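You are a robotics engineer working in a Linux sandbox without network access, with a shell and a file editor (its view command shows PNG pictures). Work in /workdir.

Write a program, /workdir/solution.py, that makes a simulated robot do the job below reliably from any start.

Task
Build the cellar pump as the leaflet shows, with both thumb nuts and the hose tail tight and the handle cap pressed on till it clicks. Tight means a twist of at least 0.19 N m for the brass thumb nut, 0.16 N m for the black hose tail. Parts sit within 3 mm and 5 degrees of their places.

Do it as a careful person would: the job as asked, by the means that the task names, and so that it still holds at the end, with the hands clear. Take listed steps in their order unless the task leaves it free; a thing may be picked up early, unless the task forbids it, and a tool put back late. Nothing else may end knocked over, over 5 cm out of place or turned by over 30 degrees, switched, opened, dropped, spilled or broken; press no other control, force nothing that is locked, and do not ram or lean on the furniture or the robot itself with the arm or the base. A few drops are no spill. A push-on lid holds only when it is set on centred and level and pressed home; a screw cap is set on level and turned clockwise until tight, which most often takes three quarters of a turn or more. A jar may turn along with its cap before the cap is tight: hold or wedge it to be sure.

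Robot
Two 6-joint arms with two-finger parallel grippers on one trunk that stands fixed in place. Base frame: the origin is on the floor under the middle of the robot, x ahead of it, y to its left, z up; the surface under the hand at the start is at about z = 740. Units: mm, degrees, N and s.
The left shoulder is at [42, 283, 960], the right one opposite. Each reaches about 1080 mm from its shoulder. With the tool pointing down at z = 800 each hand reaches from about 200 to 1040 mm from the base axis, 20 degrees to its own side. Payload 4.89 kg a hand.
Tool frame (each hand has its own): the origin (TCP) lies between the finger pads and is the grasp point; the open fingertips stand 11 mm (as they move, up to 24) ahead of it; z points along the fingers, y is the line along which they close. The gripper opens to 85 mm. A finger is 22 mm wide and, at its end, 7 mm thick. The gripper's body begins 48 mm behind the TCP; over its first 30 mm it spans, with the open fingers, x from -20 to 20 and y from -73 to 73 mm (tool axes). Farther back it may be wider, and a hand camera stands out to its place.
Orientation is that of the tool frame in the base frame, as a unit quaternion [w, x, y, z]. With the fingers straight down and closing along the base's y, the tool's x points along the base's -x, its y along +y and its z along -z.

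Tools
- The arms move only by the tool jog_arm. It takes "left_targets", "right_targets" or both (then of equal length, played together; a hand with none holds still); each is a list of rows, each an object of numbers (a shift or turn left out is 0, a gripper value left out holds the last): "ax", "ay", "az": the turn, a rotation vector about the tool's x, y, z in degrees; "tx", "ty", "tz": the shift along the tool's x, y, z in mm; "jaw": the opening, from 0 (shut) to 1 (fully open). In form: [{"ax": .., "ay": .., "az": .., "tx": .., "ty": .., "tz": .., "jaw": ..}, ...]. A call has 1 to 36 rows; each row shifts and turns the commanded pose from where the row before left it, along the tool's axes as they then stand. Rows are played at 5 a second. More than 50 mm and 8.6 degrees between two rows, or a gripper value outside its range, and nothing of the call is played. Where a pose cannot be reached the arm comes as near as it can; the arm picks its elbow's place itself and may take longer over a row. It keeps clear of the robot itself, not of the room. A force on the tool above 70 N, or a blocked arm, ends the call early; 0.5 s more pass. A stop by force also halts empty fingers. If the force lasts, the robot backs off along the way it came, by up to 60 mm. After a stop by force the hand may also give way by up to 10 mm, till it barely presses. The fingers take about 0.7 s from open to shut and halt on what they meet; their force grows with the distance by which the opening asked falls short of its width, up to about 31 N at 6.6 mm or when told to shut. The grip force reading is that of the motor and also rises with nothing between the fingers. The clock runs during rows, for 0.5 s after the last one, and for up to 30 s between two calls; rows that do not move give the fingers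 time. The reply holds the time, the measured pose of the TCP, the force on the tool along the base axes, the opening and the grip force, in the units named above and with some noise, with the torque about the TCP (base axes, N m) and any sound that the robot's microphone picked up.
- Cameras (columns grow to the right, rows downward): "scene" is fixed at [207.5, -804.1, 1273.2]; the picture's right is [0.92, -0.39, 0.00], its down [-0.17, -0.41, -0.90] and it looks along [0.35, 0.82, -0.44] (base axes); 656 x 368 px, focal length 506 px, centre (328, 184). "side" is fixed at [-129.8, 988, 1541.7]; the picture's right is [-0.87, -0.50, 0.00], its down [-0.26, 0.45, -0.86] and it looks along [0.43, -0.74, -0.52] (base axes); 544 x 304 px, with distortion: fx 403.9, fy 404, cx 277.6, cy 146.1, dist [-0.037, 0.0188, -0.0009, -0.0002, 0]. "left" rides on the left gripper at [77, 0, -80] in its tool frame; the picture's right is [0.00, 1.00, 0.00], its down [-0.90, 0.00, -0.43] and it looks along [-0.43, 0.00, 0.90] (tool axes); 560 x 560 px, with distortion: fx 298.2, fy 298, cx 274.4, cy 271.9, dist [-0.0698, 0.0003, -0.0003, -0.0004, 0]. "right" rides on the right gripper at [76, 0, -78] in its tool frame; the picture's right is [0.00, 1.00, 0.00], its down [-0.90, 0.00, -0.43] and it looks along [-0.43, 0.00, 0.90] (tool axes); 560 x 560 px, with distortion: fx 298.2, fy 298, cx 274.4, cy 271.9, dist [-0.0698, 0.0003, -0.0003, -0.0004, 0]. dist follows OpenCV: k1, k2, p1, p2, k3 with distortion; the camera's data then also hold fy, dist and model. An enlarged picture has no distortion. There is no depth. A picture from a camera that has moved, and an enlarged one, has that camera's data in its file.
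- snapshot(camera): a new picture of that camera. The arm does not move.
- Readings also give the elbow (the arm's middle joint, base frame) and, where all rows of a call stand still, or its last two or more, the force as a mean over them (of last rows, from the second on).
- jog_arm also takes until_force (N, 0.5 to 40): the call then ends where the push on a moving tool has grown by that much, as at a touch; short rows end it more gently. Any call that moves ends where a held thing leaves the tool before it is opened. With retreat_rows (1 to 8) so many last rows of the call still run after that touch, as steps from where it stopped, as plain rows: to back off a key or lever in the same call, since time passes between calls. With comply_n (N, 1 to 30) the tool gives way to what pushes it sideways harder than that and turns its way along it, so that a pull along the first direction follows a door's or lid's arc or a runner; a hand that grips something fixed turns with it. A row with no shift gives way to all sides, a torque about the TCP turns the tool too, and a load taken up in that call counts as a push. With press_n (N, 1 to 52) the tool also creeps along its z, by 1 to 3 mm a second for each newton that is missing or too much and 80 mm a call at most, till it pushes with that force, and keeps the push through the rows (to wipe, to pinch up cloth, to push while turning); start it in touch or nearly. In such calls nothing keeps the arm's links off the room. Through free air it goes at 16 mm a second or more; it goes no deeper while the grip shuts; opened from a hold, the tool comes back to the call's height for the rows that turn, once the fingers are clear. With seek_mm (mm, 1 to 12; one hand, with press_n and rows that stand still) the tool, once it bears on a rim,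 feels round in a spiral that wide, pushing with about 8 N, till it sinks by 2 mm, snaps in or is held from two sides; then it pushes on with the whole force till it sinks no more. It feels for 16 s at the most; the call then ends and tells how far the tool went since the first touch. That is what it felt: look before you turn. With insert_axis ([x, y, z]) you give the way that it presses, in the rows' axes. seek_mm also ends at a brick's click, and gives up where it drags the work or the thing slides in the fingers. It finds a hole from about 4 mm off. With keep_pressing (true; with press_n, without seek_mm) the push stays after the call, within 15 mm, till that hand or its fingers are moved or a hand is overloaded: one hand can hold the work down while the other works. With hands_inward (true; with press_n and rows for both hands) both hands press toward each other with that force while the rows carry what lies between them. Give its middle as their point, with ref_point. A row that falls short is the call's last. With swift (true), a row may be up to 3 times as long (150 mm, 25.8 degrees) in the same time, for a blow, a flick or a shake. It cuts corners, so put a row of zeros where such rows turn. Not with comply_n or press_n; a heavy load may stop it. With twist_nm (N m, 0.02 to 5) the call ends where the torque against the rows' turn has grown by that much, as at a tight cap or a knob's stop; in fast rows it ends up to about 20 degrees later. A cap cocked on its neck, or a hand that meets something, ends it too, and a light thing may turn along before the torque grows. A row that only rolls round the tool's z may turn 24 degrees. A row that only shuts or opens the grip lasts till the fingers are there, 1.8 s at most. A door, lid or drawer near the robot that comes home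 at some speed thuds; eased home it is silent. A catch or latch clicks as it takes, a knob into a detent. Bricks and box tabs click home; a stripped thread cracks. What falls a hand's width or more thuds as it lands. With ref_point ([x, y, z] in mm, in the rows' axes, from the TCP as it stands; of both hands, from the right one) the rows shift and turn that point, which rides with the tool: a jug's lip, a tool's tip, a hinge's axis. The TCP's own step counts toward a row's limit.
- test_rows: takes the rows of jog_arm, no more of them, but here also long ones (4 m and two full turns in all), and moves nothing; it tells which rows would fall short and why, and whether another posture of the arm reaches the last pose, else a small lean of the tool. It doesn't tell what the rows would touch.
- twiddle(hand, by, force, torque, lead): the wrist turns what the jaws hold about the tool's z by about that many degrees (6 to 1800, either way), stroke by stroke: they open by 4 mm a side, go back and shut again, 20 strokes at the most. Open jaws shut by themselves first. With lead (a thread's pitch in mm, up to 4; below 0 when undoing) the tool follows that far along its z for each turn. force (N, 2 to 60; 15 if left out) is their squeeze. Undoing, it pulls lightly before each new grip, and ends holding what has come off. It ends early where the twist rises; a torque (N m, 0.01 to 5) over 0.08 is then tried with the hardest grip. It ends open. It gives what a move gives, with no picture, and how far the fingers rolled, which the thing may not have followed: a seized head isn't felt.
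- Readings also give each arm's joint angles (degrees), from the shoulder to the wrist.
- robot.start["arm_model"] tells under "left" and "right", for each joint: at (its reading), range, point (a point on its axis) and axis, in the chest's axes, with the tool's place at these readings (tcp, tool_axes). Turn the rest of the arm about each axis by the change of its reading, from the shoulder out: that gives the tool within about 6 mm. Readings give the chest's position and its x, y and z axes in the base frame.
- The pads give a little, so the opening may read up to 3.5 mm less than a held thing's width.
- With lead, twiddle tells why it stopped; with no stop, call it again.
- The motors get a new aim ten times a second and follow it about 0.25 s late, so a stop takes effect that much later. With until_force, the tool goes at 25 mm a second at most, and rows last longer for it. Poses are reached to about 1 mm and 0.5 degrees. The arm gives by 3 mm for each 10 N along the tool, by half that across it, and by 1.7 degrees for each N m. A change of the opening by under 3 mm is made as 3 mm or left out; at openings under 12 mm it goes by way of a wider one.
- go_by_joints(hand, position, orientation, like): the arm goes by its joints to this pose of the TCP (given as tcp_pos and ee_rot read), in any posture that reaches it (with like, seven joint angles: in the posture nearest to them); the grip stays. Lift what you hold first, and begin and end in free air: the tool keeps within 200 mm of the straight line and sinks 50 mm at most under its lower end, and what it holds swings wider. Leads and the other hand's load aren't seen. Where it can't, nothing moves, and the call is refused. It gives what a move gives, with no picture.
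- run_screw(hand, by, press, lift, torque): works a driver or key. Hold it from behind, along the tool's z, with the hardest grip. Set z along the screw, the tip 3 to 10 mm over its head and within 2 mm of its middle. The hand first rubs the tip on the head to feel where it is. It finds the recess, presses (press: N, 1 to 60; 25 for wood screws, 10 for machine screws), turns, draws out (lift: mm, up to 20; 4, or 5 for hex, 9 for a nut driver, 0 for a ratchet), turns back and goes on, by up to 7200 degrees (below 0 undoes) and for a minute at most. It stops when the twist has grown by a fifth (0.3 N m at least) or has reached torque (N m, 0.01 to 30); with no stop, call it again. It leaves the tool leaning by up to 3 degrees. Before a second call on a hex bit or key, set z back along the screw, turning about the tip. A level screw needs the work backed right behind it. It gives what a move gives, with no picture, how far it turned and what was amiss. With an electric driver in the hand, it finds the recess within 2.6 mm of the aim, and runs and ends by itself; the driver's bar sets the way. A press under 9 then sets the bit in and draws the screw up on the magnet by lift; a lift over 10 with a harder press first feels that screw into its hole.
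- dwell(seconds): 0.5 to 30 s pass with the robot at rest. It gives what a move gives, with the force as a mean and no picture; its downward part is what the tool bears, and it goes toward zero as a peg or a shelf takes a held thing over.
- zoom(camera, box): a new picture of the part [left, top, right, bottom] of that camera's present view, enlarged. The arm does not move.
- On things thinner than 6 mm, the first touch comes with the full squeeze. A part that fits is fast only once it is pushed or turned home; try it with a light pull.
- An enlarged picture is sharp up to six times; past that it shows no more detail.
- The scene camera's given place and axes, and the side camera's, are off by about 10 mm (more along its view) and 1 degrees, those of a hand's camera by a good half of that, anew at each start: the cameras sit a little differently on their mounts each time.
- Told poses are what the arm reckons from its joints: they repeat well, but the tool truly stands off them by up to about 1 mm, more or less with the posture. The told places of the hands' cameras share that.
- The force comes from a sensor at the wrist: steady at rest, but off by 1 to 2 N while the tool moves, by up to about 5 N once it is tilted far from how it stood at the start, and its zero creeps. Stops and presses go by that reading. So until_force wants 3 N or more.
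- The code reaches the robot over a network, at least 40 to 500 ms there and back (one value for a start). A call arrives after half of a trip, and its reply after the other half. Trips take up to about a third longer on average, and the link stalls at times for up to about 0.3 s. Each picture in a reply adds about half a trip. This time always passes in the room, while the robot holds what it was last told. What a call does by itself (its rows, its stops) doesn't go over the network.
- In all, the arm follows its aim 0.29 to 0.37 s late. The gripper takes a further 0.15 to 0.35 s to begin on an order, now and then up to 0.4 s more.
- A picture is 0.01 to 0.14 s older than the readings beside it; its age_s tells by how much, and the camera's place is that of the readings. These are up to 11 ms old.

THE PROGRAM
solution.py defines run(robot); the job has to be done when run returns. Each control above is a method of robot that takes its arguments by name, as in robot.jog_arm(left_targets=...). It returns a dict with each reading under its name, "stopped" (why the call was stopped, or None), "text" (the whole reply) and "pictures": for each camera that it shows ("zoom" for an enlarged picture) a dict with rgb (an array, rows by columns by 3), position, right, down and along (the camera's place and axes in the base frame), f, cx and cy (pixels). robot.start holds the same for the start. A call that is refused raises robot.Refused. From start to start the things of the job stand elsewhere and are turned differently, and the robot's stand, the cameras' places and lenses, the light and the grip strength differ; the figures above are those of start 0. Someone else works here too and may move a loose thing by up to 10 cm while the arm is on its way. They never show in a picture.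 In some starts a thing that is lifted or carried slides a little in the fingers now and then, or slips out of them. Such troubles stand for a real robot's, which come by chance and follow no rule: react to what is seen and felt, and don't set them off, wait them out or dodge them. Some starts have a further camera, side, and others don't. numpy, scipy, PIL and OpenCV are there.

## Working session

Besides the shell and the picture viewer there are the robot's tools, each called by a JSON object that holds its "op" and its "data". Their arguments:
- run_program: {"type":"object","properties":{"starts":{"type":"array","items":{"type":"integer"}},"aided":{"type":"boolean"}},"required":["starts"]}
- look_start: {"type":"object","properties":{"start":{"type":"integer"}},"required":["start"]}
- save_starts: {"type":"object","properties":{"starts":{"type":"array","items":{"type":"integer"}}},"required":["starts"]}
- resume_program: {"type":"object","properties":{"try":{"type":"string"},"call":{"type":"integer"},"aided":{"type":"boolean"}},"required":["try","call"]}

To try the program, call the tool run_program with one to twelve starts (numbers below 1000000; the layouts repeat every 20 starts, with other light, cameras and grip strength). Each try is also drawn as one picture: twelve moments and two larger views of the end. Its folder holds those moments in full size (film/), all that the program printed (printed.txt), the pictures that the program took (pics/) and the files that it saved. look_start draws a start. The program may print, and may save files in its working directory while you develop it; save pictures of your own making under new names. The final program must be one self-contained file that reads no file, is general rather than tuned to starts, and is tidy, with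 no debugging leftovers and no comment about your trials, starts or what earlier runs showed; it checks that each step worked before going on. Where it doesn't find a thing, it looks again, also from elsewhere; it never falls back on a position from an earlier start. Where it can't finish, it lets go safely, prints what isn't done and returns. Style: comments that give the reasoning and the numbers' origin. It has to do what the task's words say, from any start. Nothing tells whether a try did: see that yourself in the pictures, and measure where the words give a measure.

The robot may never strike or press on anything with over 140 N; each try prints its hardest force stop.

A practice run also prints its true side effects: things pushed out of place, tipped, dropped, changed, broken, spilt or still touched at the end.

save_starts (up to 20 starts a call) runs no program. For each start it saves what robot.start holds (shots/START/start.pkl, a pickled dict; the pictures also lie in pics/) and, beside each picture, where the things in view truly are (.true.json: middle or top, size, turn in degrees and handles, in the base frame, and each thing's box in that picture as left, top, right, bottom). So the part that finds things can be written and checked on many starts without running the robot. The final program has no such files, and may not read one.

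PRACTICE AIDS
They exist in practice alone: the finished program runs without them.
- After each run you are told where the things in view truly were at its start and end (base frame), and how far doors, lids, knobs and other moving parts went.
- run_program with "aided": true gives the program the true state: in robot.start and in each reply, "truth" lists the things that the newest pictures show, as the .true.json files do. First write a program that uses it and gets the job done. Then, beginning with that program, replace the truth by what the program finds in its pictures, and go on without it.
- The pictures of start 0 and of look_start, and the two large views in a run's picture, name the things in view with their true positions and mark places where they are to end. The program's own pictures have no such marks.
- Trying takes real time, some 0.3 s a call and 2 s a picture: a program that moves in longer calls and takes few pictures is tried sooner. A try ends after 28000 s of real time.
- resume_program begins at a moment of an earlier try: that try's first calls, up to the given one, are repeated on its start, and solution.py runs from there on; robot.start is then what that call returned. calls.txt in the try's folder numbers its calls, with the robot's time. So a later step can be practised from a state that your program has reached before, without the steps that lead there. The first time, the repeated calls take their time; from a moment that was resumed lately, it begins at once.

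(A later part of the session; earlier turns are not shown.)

```bash
cd /workdir/dev; cat p5_bench.py p6_find.py
```

```text
# ------------------------------------------------------------------ the leaflet's steps

# A model in the right place has half of its edges or more borne out, one in a wrong place a quarter.
SURE, LIKELY, FAINT = 0.5, 0.33, 0.2


class Piece:
    """One step of the leaflet: a part, where it belongs, how it is held for that, and where it is."""

    def __init__(self, part, seat, entry, tip, width, bears=0.0, guide=None, spins=range(0, 360, 15),
                 twist=None, pitch=None, wrench=None):
        self.part, self.name = part, part.name
        self.seat = shift(*seat)  # its place in the foot's frame
        self.entry = entry  # how far above that it first meets the pump
        self.bears = bears  # and how far above that it stops sliding on
        self.tip, self.width = tip, width  # the fingertips' height on it, and its width there
        self.guide = guide  # the piece that guides it, if that is not the foot
        self.spins = spins  # the ways round in which the fingers may take it
        self.twist, self.pitch = twist, pitch  # if it is screwed on: N m that make it tight, mm a turn
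        self.wrench = wrench or (tip, width)  # where the fingers take it to turn it
        self.play = bears + 5 if twist else 0.0  # how far above its seat it may be let go
        self.rest = None  # its pose while no hand has it; None while that is not known
        self.hand = self.grasp = None  # the hand that has it, and its pose in that tool's frame
        self.span = None  # the fingers' opening when they had shut on it
        self.last_seen = None  # where it was let go or went missing
        self.misses = []  # where it was sought from close by in vain
        self.fitted = self.done = False  # whether it is on the pump, and its step finished

    @property
    def pose(self):
        return self.hand.tool @ self.grasp if self.hand else self.rest

    @property
    def shape(self):
        return SQUEEZED_SEAL if self.hand and self.part is SEAL else self.part

    def points(self):
        return place(self.pose, self.shape.skin)

    def release(self):
        self.last_seen = place(self.pose, self.part.middle)
        self.rest, self.hand = self.pose, None

    def lose(self):
        self.release()
        self.rest, self.fitted = None, False


def leaflet():
    """Steps 2 to 11; the foot of step 1 stands ready. Each seat is the top of what carries it.
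    The first nut comes up twice: it is tightened after the second."""
    strainer = Piece(STRAINER, (0, 0, 10), 25, 5, 58)
    casing = Piece(CASING, (0, 0, 30), 48, 5, 72, spins=(48, 132, 228, 312))
    shaft = Piece(SHAFT, (0, 0, 14), 20, 46, 6)
    impeller = Piece(IMPELLER, (0, 0, 34), 46, 24, 19.8, guide=shaft)
    seal = Piece(SEAL, (0, 0, 49), 31, 4, 59, 5.0, casing)
    motor = Piece(MOTOR, (0, 0, 57), 23, 54, 55.8)
    nuts = [Piece(NUT, (x, 0, 63), 15, 5, 25.6, 5.9, twist=0.19, pitch=1.0) for x in (-STUD, STUD)]
    poppet = Piece(POPPET, (0, -OUTLET, 62), 12, 17.5, 9.8, guide=casing)
    tail = Piece(TAIL, (0, -OUTLET, 60), 31, 36, 20.5, 7.5, casing, twist=0.16, pitch=2.5, wrench=(9, 39))
    cap = Piece(CAP, (0, 0, 137), 9, 18, 8, 1.0, motor, spins=(0, 180))
    return [strainer, casing, shaft, impeller, seal, motor, *nuts, nuts[0], poppet, tail, cap]


# ------------------------------------------------------------------ moving about the bench


class Bench:
    """Knows where everything is, and moves the hands clear of it."""

    def __init__(self, robot):
        self.robot = robot
        self.hands = [Hand(robot, 'right'), Hand(robot, 'left')]
        self.steps = leaflet()
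        self.pieces = list(dict.fromkeys(self.steps))
        self.foot = None

    def other(self, hand):
        return self.hands[hand is self.hands[0]]

    def held(self, hand):
        return next((piece for piece in self.pieces if piece.hand is hand), None)

    def clicked(self):
        return any(hand.clicked for hand in self.hands)

    def standing(self, skip=()):
        """The pieces that have been found and are in no hand."""
        return [piece for piece in self.pieces
                if piece.rest is not None and not piece.hand and piece not in skip]

    def loose(self):
        return [piece for piece in self.pieces if not piece.fitted and not piece.hand]

    def ceiling(self):
        """The height that is clear of the loose parts, wherever someone may have moved them."""
        return self.foot[2, 3] + 14 + max([SHAFT_BLOCK.high] + [piece.part.height for piece in self.loose()])

    def room(self, points, skip=(), most=30.0):
        """The least distance from these points to anything on the bench."""
        local = place(inv(self.foot), points)
        least = min(most, distance(BENCH, local).min())
        low = local[:, 2] < 30 + most
        if low.any():
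            least = min(least, distance(FIXTURES, local[low]).min())
        for part, T in [(FOOT, self.foot)] + [(piece.part, piece.rest) for piece in self.standing(skip)]:
            near = norm(points - place(T, part.middle), axis=1) < part.radius + least
            if near.any():
                least = min(least, distance(part.solids, place(inv(T), points[near])).min())
        return float(least)

    def way(self, hand, goal, gap=None):
        """The stops of the lowest way to the goal that crosses the bench above the ceiling and
        keeps 18 mm from everything, or as much as its ends do. None if there is none."""
        piece, start = self.held(hand), hand.tool
        points = gripper_skin(round(hand.gap))
        if piece:
            points = np.vstack([points, place(piece.grasp, piece.shape.skin)])
        elif gap:
            points = np.vstack([points[::2], gripper_skin(round(gap))[::2]])
        ends = [(T[:3, 3], self.room(place(T, points))) for T in (start, goal)]
        ceiling = self.ceiling() - 3

        def free(T):
            at, swept = T[:3, 3], place(T, points)
            if swept[:, 2].min() < ceiling and min(norm((at - end)[:2]) for end, _ in ends) > 15:
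                return False
            return self.room(swept, most=19) >= min(18, *(room - 2 + 0.5 * norm((at - end)[:2]) for end, room in ends))

        low, top = sorted((start[2, 3], goal[2, 3]))
        for height in (low, *np.arange(low + 20, top, 30), *(top + np.arange(0, 240, 30))):
            stops = [shift(z=height - T[2, 3]) @ T for T in (start, goal) if height > T[2, 3] + 1] + [goal]
            at, joints = start, hand.joints
            for stop in stops:
                line = hand.line(at, joints, stop)
                if line is None:
                    break
                a, b, joints = line
                count = 1 + int(norm((b - a)[:3]) / 15 + norm((b - a)[3:]) / 10)
                if not all(free(tool_at(*a + (b - a) * u)) for u in np.arange(1, count + 1) / count):
                    break
                at = stop
            else:
                return stops
        return None

    def move(self, hand, goal, gap=None):
        """Takes a hand to a pose, by way of its parking place if need be, opening it to `gap`."""
        stops = self.way(hand, goal, gap)
        if stops is None and self.way(hand, self.parking(hand)):
            self.move(hand, self.parking(hand))
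            stops = self.way(hand, goal, gap)
        if stops is None:
            raise Trouble(f'there is no free way for the {hand.side} hand')
        hand.go(*stops, speed=0.6 if self.held(hand) else 1.0, gap=gap)

    def parking(self, hand):
        return tool_at(500, 0.5 * self.foot[1, 3] + hand.sign * 500, self.foot[2, 3] + 280)

    def park(self, hand):
        if norm(hand.tool - self.parking(hand)) > 10:
            self.move(hand, self.parking(hand))

    def travel(self, hand, goal, gap=None):
        """Takes one hand to a pose, with the other out of its way."""
        self.park(self.other(hand))
        self.move(hand, goal, gap)

    # ---- measuring

    def screens(self, skip=()):
        """Everything but the foot that may hide a thing, as (solids, pose)."""
        return ([(piece.shape.solids, piece.pose) for piece in self.pieces
                 if piece.pose is not None and piece not in skip]
                + [(fingers(round(hand.gap)), hand.tool) for hand in self.hands]
                + [(FIXTURES[1:], self.foot)])

    def others(self, piece):
        """The foot and all other pieces that stand on the bench, as solids."""
        return [Placed(FOOT.solids, self.foot)] + [Placed(other.part.solids, other.rest) for other in self.standing([piece])]

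    def measure(self, piece, at, views, reach, trust):
        """Fits a piece near a pose. Gives how well the best view bears it out, and its pose."""
        screens = self.screens([piece]) + [(FOOT.solids, self.foot)]
        shape, axes = (piece.shape, piece.hand.tool[:3, :3]) if trust is PINCHED else (piece.part, np.eye(3))
        T, support = fit(shape.solids, at, views, reach, trust, screens, axes)
        log('    measure', piece.name, (inv(self.foot) @ T)[:3, 3], rotvec(inv(self.foot) @ swing(UP, T[:3, 2]) @ self.foot)[:2], wrap(heading(T[:3, 0]) - heading(self.foot[:3, 0])), np.array(support))
        return max(support), piece.part.alike(T, at)

    def measure_held(self, piece, views, offset=np.eye(4)):
        """Finds how the piece sits in the fingers now: it may have slid or swung between the pads.
        `offset` takes this arm's poses to those of the views."""
        tool = offset @ piece.hand.tool
        before = tool @ piece.grasp
        support, T = self.measure(piece, before, views, 2.0, PINCHED)
        if support < SURE or piece.part.apart(T, before)[0] > 2:
            pads = place(tool, UP * (tip_depth(piece.hand.gap) - 10))
            slides = [shift(z=-down) @ about(pads, turn(*tool[:3, 1] * tilt))
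                      for down in (-4, 0, 4, 8, 13) for tilt in (0, -8, 8, -18, 18)]
            better, other = best_of(self.measure(piece, slide @ before, views, 2.5, PINCHED) for slide in slides)
            if better > support + 0.1:
                support, T = self.measure(piece, other, views, 1.5, PINCHED)
        log('  held', piece.name, support, (inv(before) @ T)[:3, 3], rotvec(inv(before) @ T))
        if support < LIKELY:
            raise Trouble(f'the {piece.name} is not seen in the fingers')
        piece.grasp = inv(tool) @ T

    def seated(self, piece, T, higher=0.0):
        """Whether a pose is on the seat, or up to so many mm over it. The task allows 3 mm and
        5 degrees; half a mm and a degree of that are kept for the error of the pictures."""
        seat = self.foot @ piece.seat
        off, turned = piece.part.apart(T, shift(z=np.clip(T[2, 3] - seat[2, 3], 0, higher)) @ seat)
        return off < 2.5 and turned < 4

    def sits(self, piece, views, least):
        """The pose of a piece if the views show it on its seat, or on its thread, and bear that
        out well enough; else None. It is also sought higher up, where it may have stuck."""
        seat = piece.part.alike(self.foot @ piece.seat, piece.pose)
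        fits = [self.measure(piece, shift(z=higher) @ seat, views, 2.0, GUIDED)
                for higher in np.arange(0, max(8, piece.play + 1), 3.5)]
        # Long straight edges fit at any height, so a pose off the seat has to fit clearly better.
        _, support, T = best_of((support + 0.1 * self.seated(piece, T, piece.play), support, T) for support, T in fits)
        log('  sits', piece.name, support, (inv(seat) @ T)[:3, 3], rotvec(inv(seat) @ T))
        return T if support > least and self.seated(piece, T, piece.play) else None

    def calibrate(self, hand):
        """Finds how the camera truly sits on the hand, from the foot seen in six postures."""
        seen, middle = [], UP * 25
        for away, lean_x, lean_y, yaw in ((330, 0, 0, 0), (260, 0, -28, 0), (260, -28 * hand.sign, 0, 0),
                                          (230, 0, 0, -75), (230, 0, 0, 75), (230, 0, 0, 0)):
            goal = hand.camera_over(place(self.foot, middle), away, lean_x, lean_y, yaw)
            if hand.reach(goal) is None:
                continue
            self.travel(hand, goal)
            view = hand.look(place(self.foot, FOOT.skin), 20)
            own = [(fingers(round(hand.gap)), hand.tool)]
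            _, T = Sketch(view, hand).slide(FOOT, self.foot, 20)
            T, _ = fit(FOOT.solids, T, [view], 5.0, (8.0, 2.0), own)
            T, (support,) = fit(FOOT.solids, T, [view], 1.5, (8.0, 2.0), own)
            log('calibrate', hand.side, T[:3, 3], rotvec(T), support)
            if support > LIKELY:
                seen.append((view.told, inv(view.camera) @ T))
        if len(seen) < 4:
            raise Trouble('the foot was not seen well enough')

        def unpack(x):
            return shift(*x[:3]) @ turn(*x[3:6]), shift(*x[6:9]) @ self.foot @ turn(*x[9:])

        def misfit(x, felt):
            # The arm's own errors are about 0.3 mm and 0.1 degrees, the mount's 5 mm and 0.5.
            correction, foot = unpack(x)
            poses = [told @ correction @ relative for told, relative in seen]
            return np.concatenate([np.r_[(place(T, middle) - place(foot, middle)) / 0.3,
                                         rotvec(T @ inv(foot)) / 0.1] for T in poses]
                                  + [x[:3] / 5, x[3:6] / 0.5, (foot[2, 3] - np.array(felt)) / 0.05])

        def solve(*felt):
            best = least_squares(misfit, np.zeros(12), loss='soft_l1', f_scale=2.0, args=(felt,))
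            hand.correction, foot = unpack(best.x)
            self.foot = shift(*foot[:3, 3]) @ turn(z=heading(foot[:3, 0]))
            log('  correction', best.x[:6], 'foot', foot[:3, 3], rotvec(foot), 'cost', best.cost)

        # The pictures leave the height open by 2 mm; a light touch on the foot's bush settles it.
        solve()
        touch = tool_at(*place(self.foot, UP * ON_BUSH), yaw=heading(self.foot[:3, 0]))
        self.move(hand, shift(z=70) @ touch)
        hand.jaws(0, shift(z=10) @ touch)
        if not hand.feel(4, (shift(z=-7) @ touch, 0.8)):
            raise Trouble('the foot was not felt where it was seen')
        log('  touch', hand.tool[:3, 3], hand.force)
        solve(hand.tool[2, 3] - ON_BUSH)
        hand.go(shift(z=90) @ touch)

    def pump(self, skip=()):
        """The pump as built so far, in the foot's frame."""
        return FOOT.solids + [Placed(piece.part.solids, inv(self.foot) @ piece.rest)
                              for piece in self.standing(skip) if piece.fitted]

    def watch(self, hand, points):
        """Brings the other hand to where its camera sees these points from the side, as near to
        square to this hand's view as the pump and the fingers allow. Gives the hands that see."""
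        helper, middle = self.other(hand), points.mean(0)
        own, bones = heading(hand.eye() - middle), hand.bones(hand.joints)
        solids = [Placed(self.pump(), self.foot), Placed(fingers(round(hand.gap)), hand.tool)]
        choices = []
        for side in helper.sign * np.arange(50, 151, 20):
            lean = 30 * unit(np.cross(UP, turn(z=side)[:3, 0]))
            goal = helper.camera_over(middle, 330, *lean[:2], side - 180, 30)
            joints = helper.reach(goal)
            if joints is not None and norm(helper.bones(joints)[:, None] - bones, axis=2).min() > 150:
                shown = 1 - hidden(solids, points, helper.eye(goal)).mean()
                choices.append((shown * (0.3 + abs(np.sin(np.radians(side - own)))), goal))
        for _, goal in best_first(choices):
            stops = self.way(helper, goal, 85)
            if stops:
                helper.go(*stops, gap=85)
                return [hand, helper]
        return [hand]

    def survey(self, hands, piece):
        """Pictures of the pump and of a piece at it. An arm's reckoning is off by up to a millimetre,
        so each camera is then shifted till it has the pump where it is known to stand. Gives the
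        views and the shift of the first."""
        corners = place(self.foot, [(x, y, z) for x in (-80, 80) for y in (-45, 45) for z in (0, 40)])
        screens = self.screens([other for other in self.pieces if other.fitted and other is not piece])
        views, shifts = [], []
        for hand in hands:
            view = hand.look(np.vstack([piece.points(), corners]), 3)
            # The nest lets the foot turn by two degrees.
            T, (support,) = fit(self.pump([piece]), self.foot, [view], 2.5, (1.5, (0.05, 0.05, 1.5)), screens)
            log('    survey', hand.side, (inv(self.foot) @ T)[:3, 3], rotvec(inv(self.foot) @ T), support)
            shifts.append(self.foot @ inv(T) if support > LIKELY else np.eye(4))
            view.camera = shifts[-1] @ view.camera
            views.append(view)
        return views, shifts[0]

    def check(self, piece, hands, least):
        """Whether a piece that no hand holds is seen on its seat; if in doubt, it looks from the side too."""
        for _ in range(2):
            T = self.sits(piece, self.survey(hands, piece)[0], least)
            if T is not None:
                piece.rest, piece.fitted = T, True
                return True
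            if len(hands) < 2:
                hands = self.watch(hands[0], place(piece.rest, piece.part.few))
        return False
# ------------------------------------------------------------------ finding the parts

# Shifts (x, y) of the place from which the bench is looked over, for when a thing is not found.
OUTLOOKS = ((0, 0), (-130, 0), (60, -190), (60, 190))


class Finder(Bench):
    """Finds the foot and the loose parts in pictures from the hands."""

    def overview(self, x, y):
        """Four pictures of the bench, from both hands high over either side of this place.
        Together they span about 450 mm ahead and 1100 across."""
        play({hand: hand.glide([shift(z=max(2, TABLE + 260 - hand.tool[2, 3])) @ hand.tool,
                                tool_at(x, y + 240 * hand.sign, TABLE + 390)]) for hand in self.hands}, 85)
        return [Sketch(hand.picture([left, 10, left + 320, 330]), hand) for hand in self.hands for left in (10, 230)]

    def find_foot(self):
        def level(spot):
            return [shift(*spot[:2], TABLE + BOARD) @ turn(z=spin) for spin in range(0, 180, 10)]

        spots = np.array([(x, y, TABLE + 30) for x in range(320, 961, 40) for y in range(-400, 401, 40)])
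        for dx, dy in OUTLOOKS:
            sketches = self.overview(620 + dx, dy)
            found = []
            for T in search(FOOT, sketches, spots, level):
                for sketch in sketches:
                    if sketch.view.shows(place(T, FOOT.few)).all():
                        fitted, (support,) = fit(FOOT.solids, T, [sketch.view], 6.0, (10.0, (1, 1, 8)))
                        ends = [fitted, fitted @ turn(z=180)]
                        arrows = [sketch.area('yellow', place(end, ARROW), 10) for end in ends]
                        log('  foot', fitted[:3, 3], rotvec(fitted), support, arrows)
                        if support > LIKELY and max(arrows) > 20 + 2 * min(arrows):
                            found.append((support, ends[int(np.argmax(arrows))]))
            if found:
                _, T = best_of(found)
                self.foot = shift(*T[:3, 3]) @ turn(z=heading(T[:3, 0]))
                return
        raise Trouble('the pump foot was not found')

    def resting(self, part, spot, anyhow):
        """The poses in which a part may rest at a spot: as laid out, or fallen anyhow."""
        local = place(inv(self.foot), spot) * [1, 1, 0]
        spins = np.arange(0, part.period or 1, 10)
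        turns = [turn(z=spin) for spin in spins]
        # Near the board's edge a part may lean outward, with one side on the bench.
        outward = local - np.clip(local, [-310, -80, 0], [310, 160, 0])
        if 0 < norm(outward) < 90:
            turns += [turn(*tilt * unit(np.cross(UP, outward))) @ each for tilt in (11, 22) for each in turns]
        # The tail, the poppet and the shaft stand on little, and are as likely to lie.
        if anyhow or part in (TAIL, POPPET):
            turns += [turn(y=180) @ turn(z=spin) for spin in spins if part not in REVERSIBLE]
            turns += [turn(z=way) @ turn(y=tilt) @ turn(z=spin) for way in range(0, 360, 15)
                      for tilt in ((90,) if part is SHAFT else (72, 90, 108)) for spin in range(0, part.period or 1, 90)]
        # What has fallen may also have come to rest on the pump.
        lifts = (0, 30, 60) if anyhow and distance(FOOT.solids, local) < 25 else (0,)
        poses = []
        for each in turns:
            T = shift(*local) @ each @ shift(*-part.middle)
            points = place(T, part.few)
            sunk = (ground(points, FIXTURES if part is SEAL else FIXTURES[:1]) - points[:, 2]).max()
            poses += [self.foot @ shift(z=sunk + lift) @ T for lift in lifts]
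        return poses

    def judge(self, piece, T, sketches):
        """Fits a loose piece near a pose. Gives a mark for its edges and its colour, and the pose."""
        # A few edges that peep out from behind another thing would match anything.
        points, others = place(T, piece.part.few), self.others(piece)
        sketches = [sketch for sketch in sketches if sketch.view.shows(points).mean() > 0.85
                    and hidden(others, points, sketch.view.eye).mean() < 0.65]
        if not sketches:
            return 0.0, T
        views = [sketch.view for sketch in sketches]
        support, T = self.measure(piece, T, views, 3.0, LEVEL)
        better, leaning = self.measure(piece, T, views, 2.0, RESTING)
        if better > support + 0.03:
            support, T = better, leaning
        if piece.part in REVERSIBLE and T[2, 2] < 0:
            T = piece.part.flipped(T)
        # Upside down is the less likely where the pictures leave it open.
        return (support * max(sketch.coloured(piece.part, T).item() for sketch in sketches)
                * (0.85 if T[2, 2] < -0.7 else 1)), T

    def find(self, piece, sketches, spots, anyhow, guesses=(), misses=()):
        """Seeks a loose piece round these spots and at the guessed poses, and counts less what is
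        near a place where it has been missed. Gives the best mark and pose."""
        part, others = piece.part, self.others(piece) + [Placed(BENCH[1:], self.foot)]

        def free(T):
            return (distance(others, place(T, part.few)) < 1).mean() < 0.25

        best = 0.0, None
        for T in (*guesses, *search(part, sketches, spots, lambda spot: self.resting(part, spot, anyhow), free)):
            mark, T = self.judge(piece, T, sketches)
            mark *= 0.7 ** sum(norm(place(T, part.middle) - miss) < 20 for miss in misses)
            best = best_of([best, (mark, T)])
        if best[1] is not None and part in (POPPET, NUT, SEAL):  # their two ends look much alike
            best = best_of([best, self.judge(piece, part.flipped(best[1]), sketches)])
        log('  find', piece.name, best[0], None if best[1] is None else (place(inv(self.foot) @ best[1], part.middle), round(angle(best[1][:3, 2], UP))))
        return best

    def find_again(self, piece, sketches, thorough):
        """Seeks a loose piece near where it was, or as laid out; if thorough, then anyhow all over the bench."""
        spots = place(self.foot, [(x, y, 15) for x in range(-600, 601, 40) for y in range(-400, 201, 40)])
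        homes = [self.foot @ SHAFT_HOME] if piece.part is SHAFT else []
        if piece.last_seen is None:
            if homes:  # white and thin, it shows well only from close by, where it is checked
                return homes[0]
            stages = [(spots[distance(self.others(piece), spots) > piece.part.radius - 40], False, []), (spots, True, [])]
        else:
            # Someone may have moved it by 100 mm; what fell may have rolled, or be on its seat.
            near = spots[norm((spots - piece.last_seen)[:, :2], axis=1) < 170]
            seats = [shift(z=higher) @ self.foot @ piece.seat for higher in np.arange(0, piece.bears + 2, 3)]
            stages = [(near, True, seats + homes), (spots, True, [])]
        best = FAINT, None
        for stage in stages[:1 + thorough]:
            best = best_of([best, self.find(piece, sketches, *stage, piece.misses)])
            if best[0] > LIKELY:
                break
        return best[1]

    def look_round(self, wanted):
        """Looks the bench over, also from elsewhere, till the wanted piece is found. The others are
        checked too, the large ones first, as they hide and resemble small ones."""
        for dx, dy in OUTLOOKS:
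            sketches = self.overview(self.foot[0, 3] + 15 + dx, self.foot[1, 3] + dy)
            loose = sorted(self.loose(), key=lambda piece: -piece.part.area)
            for piece in loose:
                if (piece.rest is not None and piece.part is not SHAFT
                        and any(sketch.view.shows(piece.points()).all() for sketch in sketches)
                        and self.judge(piece, piece.rest, sketches)[0] < FAINT):
                    piece.lose()
            for piece in loose:
                if piece.rest is None:
                    piece.rest = self.find_again(piece, sketches, piece is wanted)
            if wanted.rest is not None:
                return
        raise Trouble(f'the {wanted.name} was not found')
```

```bash
cd /workdir/dev; cat p7_screw.py p8_job.py
```

```text
# ------------------------------------------------------------------ screwing by hand


class Screwing:
    """A hand that turns a piece on its thread, stroke by stroke, as the motor beside it leaves
    the fingers only 40 degrees either way from broadside."""

    STROKE = 77.0  # three swift rows

    def __init__(self, hand, piece, broadside):
        self.hand, self.piece = hand, piece
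        self.tip, self.width = piece.wrench
        self.lead = piece.pitch * self.STROKE / 360  # the mm that a stroke takes it down
        self.first = broadside + self.STROKE / 2  # the tool's yaw where a stroke begins
        self.base = piece.rest[:3, 3].copy()  # the middle of its underside, as this arm reckons
        self.left = None  # the mm of thread that are left
        self.idle = []  # the twist sensor's readings while nothing resists

    def pose(self, share, higher=0.0):
        """The tool's pose at this share of a stroke; it sinks with the thread."""
        height = self.tip + tip_depth(self.width) + higher - share * self.lead
        return tool_at(*self.base + UP * height, yaw=self.first - share * self.STROKE)

    def above(self):
        return self.pose(0.5, self.piece.part.height - self.tip + 25)

    def in_reach(self):
        return all(self.hand.reach(T) is not None for T in (self.pose(0), self.pose(1), self.above()))

    def place(self, base, left):
        """Takes in what a picture shows. Once the fingers have felt the axis, they know it better."""
        self.base, self.left = np.r_[self.base[:2] if self.idle else base[:2], base[2]], left

    def strokes_left(self):
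        """How many brisk strokes leave 0.3 mm of thread, the error of the pictures."""
        return int((self.left - 0.3) / self.lead)

    def sink(self, share):
        sunk = np.clip(self.left + 0.5, 0, share * self.lead)
        self.base[2] -= sunk
        self.left -= sunk

    def centre(self):
        """Shifts the axis toward where the fingers feel no push from the side."""
        across = self.hand.tool[:3, 1]
        self.base += across * (self.hand.force @ across) * GIVE[1] * 0.6

    def come_down(self):
        if self.hand.feel(6, (self.pose(0.5, 20), 8), (self.pose(0.5), 4)) and self.hand.tool[2, 3] > self.pose(0.5, 2)[2, 3]:
            raise Trouble(f'the fingers met something on their way to the {self.piece.name}')
        self.idle.append(self.hand.torque[2])

    def new_grip(self, start):
        """The rows that open the fingers, swing them back and shut them. A row that does nothing
        but open or shut lasts till they are there, so they never drag the piece back."""
        share = wrap(self.first - posture(start)[5]) / self.STROKE
        back = [self.pose(each) for each in np.linspace(share, 0, 4 if share < 1.002 else 5)[1:]]
        return [opening(self.width + 6), *self.hand.rows_through(back, start), opening(0)]

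    def play(self, rows):
        reply = self.hand.jog(rows + [STILL], swift=True)
        if reply['stopped']:
            raise Trouble(f"the {self.piece.name} could not be turned: {reply['stopped']}")
        if abs(self.hand.gap - self.width) > 4:
            raise Trouble(f'the {self.piece.name} is not between the fingers')
        self.centre()

    def spin(self, strokes):
        """Brisk strokes, three to a call."""
        for first in range(0, strokes, 3):
            rows, at = [], self.hand.aim
            for _ in range(min(3, strokes - first)):
                turning = [self.pose(share) for share in (1 / 3, 2 / 3, 1)]
                rows += self.new_grip(at) + self.hand.rows_through(turning, self.pose(0))
                self.sink(1)
                at = turning[-1]
            self.play(rows)
            self.idle.append(self.hand.torque[2])
            log('  spun', self.hand.tool[:3, 3], self.hand.force, self.hand.torque[2], self.hand.gap)

    def stroke(self, twist):
        """One slow stroke from a new grip; tells whether the twist reached so many N m."""
        hand = self.hand
        self.play(self.new_grip(hand.aim) + [STILL])
        held = hand.torque[2] - np.median(self.idle)
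        rows = hand.rows_through([self.pose(share) for share in np.arange(1, 13) / 12])
        stopped = hand.jog(rows + [STILL], twist_nm=float(max(0.08, twist - held)))['stopped']
        self.sink(wrap(self.first - posture(hand.tool)[5]) / self.STROKE)
        log('  stroke', twist, 'held', held, 'done', wrap(self.first - posture(hand.tool)[5]), 'now', hand.torque[2] - np.median(self.idle), hand.force, hand.gap, bool(stopped))
        return bool(stopped) and 'torque' in stopped

    def tighten(self):
        """Turns on till the twist is that asked and twice the sensor's noise, and then tries for
        more. Where the fingers slip before that, it makes sure of the first once again."""
        def reached(margin, strokes):
            return any(self.stroke(self.piece.twist + margin) for _ in range(strokes))

        if not (reached(0.03, 16) and (reached(0.08, 2) or reached(0.03, 2))):
            raise Trouble(f'the {self.piece.name} does not get tight')

    def let_go(self):
        self.hand.jaws(self.width + 8, self.pose(0.5), self.above())
# ------------------------------------------------------------------ picking up


class Picker(Finder):
    """Gets a piece into a hand, held along its axis."""

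    def grips_along(self, piece):
        """The ways to take a piece from above: (merit, tool pose in its frame, its width there)."""
        return [(-1.5 * higher, tool_at(0, 0, piece.tip + higher + tip_depth(piece.width), yaw=spin), piece.width)
                for spin in piece.spins for higher in (0, 2, 4)]

    def grips_across(self, piece):
        """The ways to take one that lies, by its lower end. The camera should be at that end, out of
        the other hand's way."""
        down = place(inv(piece.pose), piece.pose[:3, 3] - UP)
        return [(4 * share - abs(lean) / 5 + 3 * (yaw > 0) - 7 * rank,
                 shift(z=height) @ turn(z=heading(down) + roll) @ turn(y=90 + lean) @ turn(z=yaw)
                 @ shift(z=share * deepest - tip_depth(width)), width)
                for rank, (height, width, deepest) in enumerate(CROSS_GRIPS.get(piece.part, ()))
                for lean in (0, -15, 15) for roll in (0, -15, 15) for share in (1, 0.7, 0.4) for yaw in (0, 180)]

    def mounting_pose(self, hand, piece, grasp):
        """The tool's pose that puts the piece on its seat, turned as suits the hand best, and its merit."""
        seat = self.foot @ piece.seat
        if norm(piece.seat[:2, 3]):
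            spins = [self.broadside(piece) - posture(seat @ inv(grasp))[5]]
        else:
            spins = np.arange(0, 360, piece.part.period or 15)
        points = gripper_skin(round(min(85, piece.width + 8)))
        pump = [Placed(self.pump(), self.foot)]
        mouth = place(shift(z=piece.entry + HOVER) @ seat, piece.part.few * [1, 1, 0])
        best = -np.inf, None
        for spin in spins:
            goal = seat @ turn(z=spin) @ inv(grasp)
            merit = min(self.room(place(shift(z=3) @ goal, points), [piece]), 12) - abs(posture(goal)[5]) / 60
            if merit > best[0] and hand.reach(goal) is not None:
                merit -= 6 * hidden(pump, mouth, hand.eye(shift(z=piece.entry + HOVER) @ goal)).mean()
                best = best_of([best, (merit, goal)])
        return best

    def broadside(self, piece):
        """The tool's yaw that has both fingers beside the motor and the camera on the outside."""
        return heading(self.foot[:3, :3] @ -piece.seat[:3, 3])

    def choose_grip(self, piece):
        """The hand, grip and width with the most room, of those that it can reach and see the piece
        from. None if there are none."""
        standing = angle(piece.pose[:3, 2], UP) < 50
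        threaded = piece.twist and self.seated(piece, piece.pose, piece.play)
        choices = []
        for merit, grip, width in self.grips_along(piece) if standing else self.grips_across(piece):
            goal = piece.pose @ grip
            lean = angle(goal[:3, 2], -UP)
            if lean > 55 or threaded and abs(wrap(posture(goal)[5] - self.broadside(piece))) > 10:
                continue
            # The open fingers end higher up than those that have shut on it.
            room = min(self.room(place(goal, gripper_skin(round(width))), [piece], 6) + 1,
                       *(self.room(place(goal @ shift(z=-back), gripper_skin(opened(width))), [piece], 7)
                         for back in (0, 25, 50)))
            for hand in self.hands:
                side = hand.sign * (goal[1, 3] - self.foot[1, 3])
                if room > 0.4 and side > -170:
                    choices.append((merit + 2 * room - abs(posture(goal)[5]) / 60 - lean / 10 + 3 * np.tanh(side / 100),
                                    hand, grip, width))
        points, others = place(piece.pose, piece.part.few), self.others(piece)
        for merit, hand, grip, width in best_first(choices):
            if (all(hand.reach(T) is not None and hidden(others, points, hand.eye(T)).mean() < 0.35
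                    for T in (piece.pose @ grip, self.approach(piece, grip)))
                    and (not standing or not piece.part.period or self.mounting_pose(hand, piece, inv(grip))[0] > 1)):
                log('  grip', hand.side, posture(piece.pose @ grip), 'merit', merit, 'of', len(choices))
                return hand, grip, width
        return None

    def approach(self, piece, grip):
        """The pose from which the fingers feel their way to a grip: 15 mm short of the piece, and
        above the ceiling."""
        goal = piece.pose @ grip
        short = 15 + tip_depth(0) - place(inv(grip), piece.part.skin)[:, 2].min()
        lowest = place(goal, gripper_skin(50))[:, 2].min()
        return goal @ shift(z=-max(35, short, (lowest - self.ceiling()) / goal[2, 2]))

    def close_on(self, hand, piece, at, grip, width, view):
        """From behind the grip: comes round the piece that was seen at this pose, looks again and shuts."""
        goal = at @ grip
        back = (inv(goal) @ hand.tool)[2, 3]
        if hand.feel(6, (goal @ shift(z=back + 10), 5), (goal, 5)) and norm((inv(goal) @ hand.tool)[:3, 3]) > 3:
            raise Trouble(f'the fingers met something on their way to the {piece.name}')
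        near = hand.look(place(at, piece.part.skin))
        support, seen = self.measure(piece, at, [near], 3.0, FREE)
        if support < FAINT or piece.part.apart(seen, at)[0] > 7:
            raise Trouble(f'the {piece.name} has moved')
        _, at = self.measure(piece, seen, [view, near], 1.5, FREE)
        if angle(at[:3, 2], UP) < 3:  # then it stands flat
            at = about(place(at, piece.part.middle), swing(at[:3, 2], UP)) @ at
        hand.settle(at @ grip, 1.0)
        if piece.part is SEAL:  # halfway the hand rises by as much as the fingertips swing down
            hand.jaws(52, shift(z=tip_depth(SEAL_SQUEEZE) - tip_depth(width)) @ hand.aim)
        hand.jaws(SEAL_SQUEEZE if piece.part is SEAL else 0)
        log('  closed', hand.gap, hand.force)
        if piece.part is not SEAL and abs(hand.gap - width) > 3.5:
            raise Trouble(f'the fingers missed the {piece.name}')
        # The pads draw it into the middle between them.
        grasp = inv(hand.tool) @ at
        pinch = place(grasp @ grip, UP * (tip_depth(width) - 5))
        grasp = shift(y=-pinch[1]) @ about(pinch, swing(grasp[:3, 2], grasp[:3, 2] * [1, 0, 1])) @ grasp
        if piece.part is SEAL:  # it narrows along the way they shut
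            grasp = grasp @ turn(z=heading(inv(grasp)[:3, 1]) - 90)
        piece.hand, piece.grasp, piece.span = hand, grasp, hand.gap
        piece.rest, piece.fitted = None, False

    def pick(self, piece):
        """Finds a piece, goes over it, finds it again from there, and shuts the fingers on it.
        One that turns out to be on its seat already is left there."""
        if piece.rest is None:
            self.look_round(piece)
        for _ in range(4):
            choice, middle = self.choose_grip(piece), place(piece.rest, piece.part.middle)
            if choice:
                hand, grip, width = choice
                self.travel(hand, self.approach(piece, grip), opened(width))
            else:  # from afar it may have been mistaken
                hand = self.hands[int(middle[1] > self.foot[1, 3])]
                self.travel(hand, hand.camera_over(middle, 260), 85)
            sketch = Sketch(hand.look(piece.points(), 25), hand)
            mark, T = self.find(piece, [sketch], [middle], piece.last_seen is not None, [piece.rest])
            if mark < LIKELY:
                piece.misses.append(middle)
                raise Trouble(f'the {piece.name} is not where it was')
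            off, turned = piece.part.apart(T, piece.rest)
            piece.rest = piece.part.alike(T, piece.rest)
            if norm((T - self.foot @ piece.seat)[:2, 3]) < 8 and (piece.part is not CAP or self.clicked()):
                if self.check(piece, [hand], LIKELY):
                    return None
            if choice and off < 6 and turned < 8:
                return self.close_on(hand, piece, piece.rest, grip, width, sketch.view)
        raise Trouble(f'no grip on the {piece.name} was found')

    def hand_over(self, piece):
        """Passes a piece that is held across to the other hand, which takes it along its axis.
        The two tools meet in a V, high over the free front of the bench."""
        giver, taker = piece.hand, self.other(piece.hand)
        half = angle(-UP, piece.grasp[:3, 2]) / 2
        meeting = shift(self.foot[0, 3] - 120, self.foot[1, 3], self.foot[2, 3] + 200)
        meeting[:3, :3] = Rotation.align_vectors([place(turn(x=way * giver.sign * half), UP) for way in (-1, 1)],
                                                 [-UP, piece.grasp[:3, 2]])[0].as_matrix()
        self.travel(giver, meeting)
        self.measure_held(piece, [giver.look(piece.points())])
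        own = [Placed(fingers(round(giver.gap)) + WRIST, giver.tool)]
        choices = []
        for merit, grip, width in self.grips_along(piece):
            goal = piece.pose @ grip
            room = distance(own, place(goal, gripper_skin(opened(width)))).min()
            if room > 1 and taker.reach(goal) is not None:
                # With its pads across the giver's, the taker sets right what those left open.
                across = abs(goal[:3, 0] @ giver.tool[:3, 1])
                choices.append((merit + 2 * min(room, 7) + 3 * across - abs(posture(goal)[5]) / 60, grip))
        if not choices:
            raise Trouble(f'the {piece.name} cannot be handed over')
        _, grip = best_of(choices)
        log('  hand over', posture(giver.tool), posture(piece.pose @ grip), max(c[0] for c in choices))
        ready = piece.pose @ grip @ shift(z=piece.tip - piece.part.height - 20)
        self.move(taker, ready @ shift(z=-70), opened(piece.width))
        taker.go(ready, speed=0.5)
        view = taker.look(piece.points())
        support, at = self.measure(piece, piece.pose, [view], 3.0, FREE)
        if support < FAINT:
            raise Trouble(f'the other hand does not see the {piece.name}')
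        self.close_on(taker, piece, at, grip, piece.width, view)
        giver.jaws(giver.gap + 20)
        taker.go(taker.aim @ shift(z=-60), speed=0.5)
        giver.go(giver.aim @ shift(z=-80), speed=0.5)

    def along(self, piece):
        """Whether a piece is held along its axis, and not across."""
        return angle(piece.grasp[:3, 2], -UP) < 45

    def put_down(self, piece):
        """Sets what a hand holds on the nearest free part of the board, to take it anew."""
        hand = piece.hand
        upright = swing(piece.pose[:3, 2], UP) if self.along(piece) else swing(hand.tool[:3, 2], -UP)
        tool = upright @ shift(*-hand.tool[:3, 3]) @ hand.tool
        points = np.vstack([gripper_skin(opened(hand.gap)), place(piece.grasp, piece.shape.skin)])
        spots = [place(self.foot, (-hand.sign * x, y, 0)) for x in range(120, 281, 40) for y in range(-60, 141, 40)]
        goals = [shift(*spot + UP * (12 - place(tool, points)[:, 2].min())) @ tool for spot in spots]
        goal = max(goals, key=lambda T: self.room(place(T, points[::3]) * [1, 1, 0] + UP * (self.foot[2, 3] + 25)))
        self.travel(hand, shift(z=self.ceiling() - self.foot[2, 3] - 12) @ goal)
        hand.feel(5, (goal, 5), (shift(z=-25) @ goal, 2))
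        piece.release()
        hand.jaws(opened(max(hand.gap, piece.width)), shift(z=100) @ hand.aim)


# ------------------------------------------------------------------ the job

# A piece comes to a halt this many mm over where it enters, as it may have slid down in the fingers.
HOVER = 14
ATTEMPTS = 6


class Job(Picker):
    """Builds the pump, step by step."""

    def align(self, piece, hands):
        """Brings the piece just over where it enters; gives the tool's pose when it is home."""
        hand = piece.hand
        for _ in range(4):
            views, offset = self.survey(hands, piece)
            self.measure_held(piece, views, offset)
            held, seat = offset @ piece.pose, self.foot @ piece.seat
            if angle(piece.grasp[:3, 2], -UP) > 20:
                raise Trouble(f'the {piece.name} has swung in the fingers')
            if piece.guide:  # that has some play of its own
                mouth = piece.seat[:3, 3] - piece.guide.seat[:3, 3]
                mouth[2] = min(mouth[2] + piece.entry, piece.guide.part.height)
                seat[:2, 3] = place(piece.guide.rest, mouth)[:2]
            goal = piece.part.alike(seat, held)
            home = inv(offset) @ goal @ inv(piece.grasp)
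            off, turned = norm((goal - held)[:2, 3]), piece.part.apart(goal, held)[1]
            log('  off', (goal - held)[:3, 3], turned, 'grasp', piece.grasp[:3, 3], piece.grasp[:3, 2])
            if off < 3 and turned < 3:
                hand.settle(shift(z=piece.entry + 5) @ home, 0.45)
                return home
            hand.go(shift(z=piece.entry + HOVER) @ home, speed=0.3)
        raise Trouble(f'the {piece.name} does not hold still in the fingers')

    def lower(self, piece, home, seek):
        """Lowers the piece till it bears; tells whether that was at the height where it should."""
        hand, low, high = piece.hand, piece.bears - 4, max(piece.bears + 2, piece.play)
        if piece.part is SEAL:
            # A knock on the fingertips makes it spring out of them. So they stop 1.5 mm over the
            # casing's rim, which its flange is to lie on, and it drops the rest of the way.
            over = piece.bears + 1.5 - (piece.grasp[2, 3] - tip_depth(hand.gap))
            touched = hand.feel(4, (shift(z=over + 6) @ home, 4), (shift(z=over) @ home, 1.5))
            log('  lowered', touched, over, hand.tool[:3, 3] - home[:3, 3], hand.force, hand.gap)
            return not touched or hand.tool[2, 3] - home[2, 3] < over + 2
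        touched = hand.feel(6, (shift(z=low) @ home, 2))
        for force in (9, 12):
            left = hand.tool[2, 3] - home[2, 3]
            log('  lowered', touched, hand.tool[:3, 3] - home[:3, 3], hand.force, hand.torque)
            if not touched or left < high:
                break
            if left < piece.entry - 3:
                # It has entered and sticks: the hand yields to the push from the side and tries harder.
                yielded = shift(*hand.force[:2] * GIVE[:2]) @ hand.aim
                touched = hand.feel(force, (shift(z=home[2, 3] + low - yielded[2, 3]) @ yielded, 2))
            elif seek:
                hand.jog([STILL] * 5, press_n=9, seek_mm=4)
                touched, seek = hand.feel(force, (shift(z=home[2, 3] + low - hand.aim[2, 3]) @ hand.aim, 2)), False
        return touched and -2 < hand.tool[2, 3] - home[2, 3] < high

    def insert(self, piece, careful):
        """Puts a piece on the pump as far as it slides. The other hand's camera helps with the thin
        shaft, whose lean the hand's own cannot tell, and wherever a try has failed."""
        hand = piece.hand
        _, home = self.mounting_pose(hand, piece, piece.grasp)
        if home is None:
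            raise Trouble(f'the {piece.name} is held so that it cannot be put on')
        self.travel(hand, shift(z=piece.entry + HOVER) @ home)
        hands = [hand]
        for attempt in range(3):
            if len(hands) < 2 and (careful or attempt or piece.part is SHAFT):
                hands = self.watch(hand, place(piece.pose, piece.shape.few * [1, 1, 0.3]))
            home = self.align(piece, hands)
            if self.lower(piece, home, seek=attempt > 0):
                return hands
            # The height was wrong, or the piece has slid in the fingers or out of them: the picture tells.
            views, offset = self.survey(hands, piece)
            if self.sits(piece, views, SURE) is not None:
                return hands
            self.measure_held(piece, views, offset)
            held = offset @ piece.pose
            if self.seated(piece, held, piece.bears):
                return hands
            hand.go(shift(z=(self.foot @ piece.seat - held)[2, 3] + piece.entry + HOVER) @ hand.aim, speed=0.2)
        raise Trouble(f'the {piece.name} does not go on')

    def press(self, piece):
        """Presses the cap on, harder each time, till it clicks. The fingertips bear on its dome."""
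        for force in (15, 28, 40, 52, None):
            if self.clicked():
                return
            if force:
                piece.hand.jog([STILL] * 6, press_n=force)
                log('  pressed', force, piece.hand.tool[:3, 3], piece.hand.force)
        raise Trouble(f'the {piece.name} does not click')

    def put_on(self, piece, careful):
        """Puts a piece that is in a hand on the pump, lets go of it and checks it."""
        hands = [piece.hand]
        if not self.seated(piece, piece.pose, max(piece.bears, piece.play)):
            if not self.along(piece):
                self.hand_over(piece)
            for hand in self.hands:
                hand.clicked = False
            hands = self.insert(piece, careful)
        if piece.part is CAP:
            self.press(piece)
        hand = piece.hand
        piece.release()
        hand.jaws(piece.width + 10, shift(z=piece.part.height - piece.tip + 25) @ hand.aim)
        if not self.check(piece, hands, LIKELY):
            raise Trouble(f'the {piece.name} is not on its seat')

    def follow_thread(self, screwing):
        """Looks where a piece is on its thread, and tells the screwing hand."""
        piece = screwing.piece
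        views, offset = self.survey([screwing.hand], piece)
        T = self.sits(piece, views, LIKELY)
        if T is None:
            piece.lose()
            raise Trouble(f'the {piece.name} is not on its thread')
        piece.rest = T
        screwing.place((inv(offset) @ T)[:3, 3], (T - self.foot @ piece.seat)[2, 3])

    def screw_on(self, piece, tight):
        """Screws a piece down till the pictures show its thread nearly ended, and tightens it if asked."""
        nearest = sorted(self.hands, key=lambda hand: norm((hand.tool - piece.rest)[:3, 3]))
        able = [each for each in (Screwing(hand, piece, self.broadside(piece)) for hand in nearest) if each.in_reach()]
        if not able:
            raise Trouble(f'no hand can turn the {piece.name}')
        screwing, vain = able[0], 0
        self.travel(screwing.hand, screwing.above(), screwing.width + 10)
        self.follow_thread(screwing)
        screwing.come_down()
        while screwing.strokes_left() > 0:
            strokes, before = min(12, screwing.strokes_left()), screwing.left
            screwing.spin(strokes)
            self.follow_thread(screwing)
            log('  run down', strokes, 'sunk', before - screwing.left, 'left', screwing.left)
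            if before - screwing.left < 0.3 * strokes * screwing.lead:
                vain += 1
                if screwing.left < 1.5:  # it bears already
                    break
                if vain == 3:
                    raise Trouble(f'the thread does not take the {piece.name}')
        if tight:
            screwing.tighten()
        screwing.let_go()
        self.follow_thread(screwing)
        if tight and not self.seated(piece, piece.rest):
            raise Trouble(f'the {piece.name} has jammed above its seat')

    def fit_piece(self, piece, careful):
        """Takes a piece and puts it on, unless it is there already, and screws it on if it has a thread."""
        if not piece.fitted and not piece.hand:
            self.pick(piece)
        if piece.hand:
            self.put_on(piece, careful)
        # The motor rocks on the soft seal, so no nut is tightened till both are down.
        last = all(other.fitted for other in self.pieces if other.part is piece.part)
        if piece.twist:
            self.screw_on(piece, last)
        piece.done = last

    def recover(self, piece, anew):
        """After a trouble: draws the empty hands back, and gives up a piece that has left the
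        fingers or is guided by the pump. One that is held across, or with `anew` any, is set down."""
        if piece.pose is not None and not piece.fitted and (
                not piece.hand or abs(piece.hand.gap - piece.span) > 4
                or self.seated(piece, piece.pose, max(piece.entry - 5, piece.bears))):
            piece.lose()
        for hand in self.hands:
            if hand is not piece.hand and hand.tool[2, 3] < self.foot[2, 3] + 260:
                hand.jaws(max(hand.gap, piece.wrench[1]) + 8, hand.aim @ shift(z=-70))
        if piece.hand and (anew or not self.along(piece)):
            self.put_down(piece)

    def step(self, piece):
        """One step of the leaflet, taken up again after each trouble."""
        for attempt in range(ATTEMPTS):
            try:
                return self.fit_piece(piece, attempt > 0 and piece.hand is not None)
            except (Trouble, self.robot.Refused) as trouble:
                print(f'With the {piece.name}: {trouble}.')
                self.recover(piece, attempt % 2 == 1)
        raise Trouble(f'the {piece.name} failed {ATTEMPTS} times')

    def build(self):
        self.find_foot()
        for hand in self.hands:
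            self.calibrate(hand)
        for piece in self.steps:
            self.step(piece)
            checkpoint(self, self.steps.index(piece))

    def leave(self):
        """Sets down what a hand may still hold, and takes both hands away from the pump."""
        for hand in self.hands if self.foot is not None else ():
            try:
                if self.held(hand):
                    self.put_down(self.held(hand))
                self.park(hand)
            except (Trouble, self.robot.Refused) as trouble:
                print(f'The {hand.side} hand stays where it is: {trouble}.')


def run(robot):
    job = Job(robot)
    try:
        job.build()
        print('The pump is built.')
    except (Trouble, robot.Refused) as trouble:
        print(f'Stopped, as {trouble}. Not done:', ', '.join(piece.name for piece in job.pieces if not piece.done))
    job.leave()
```

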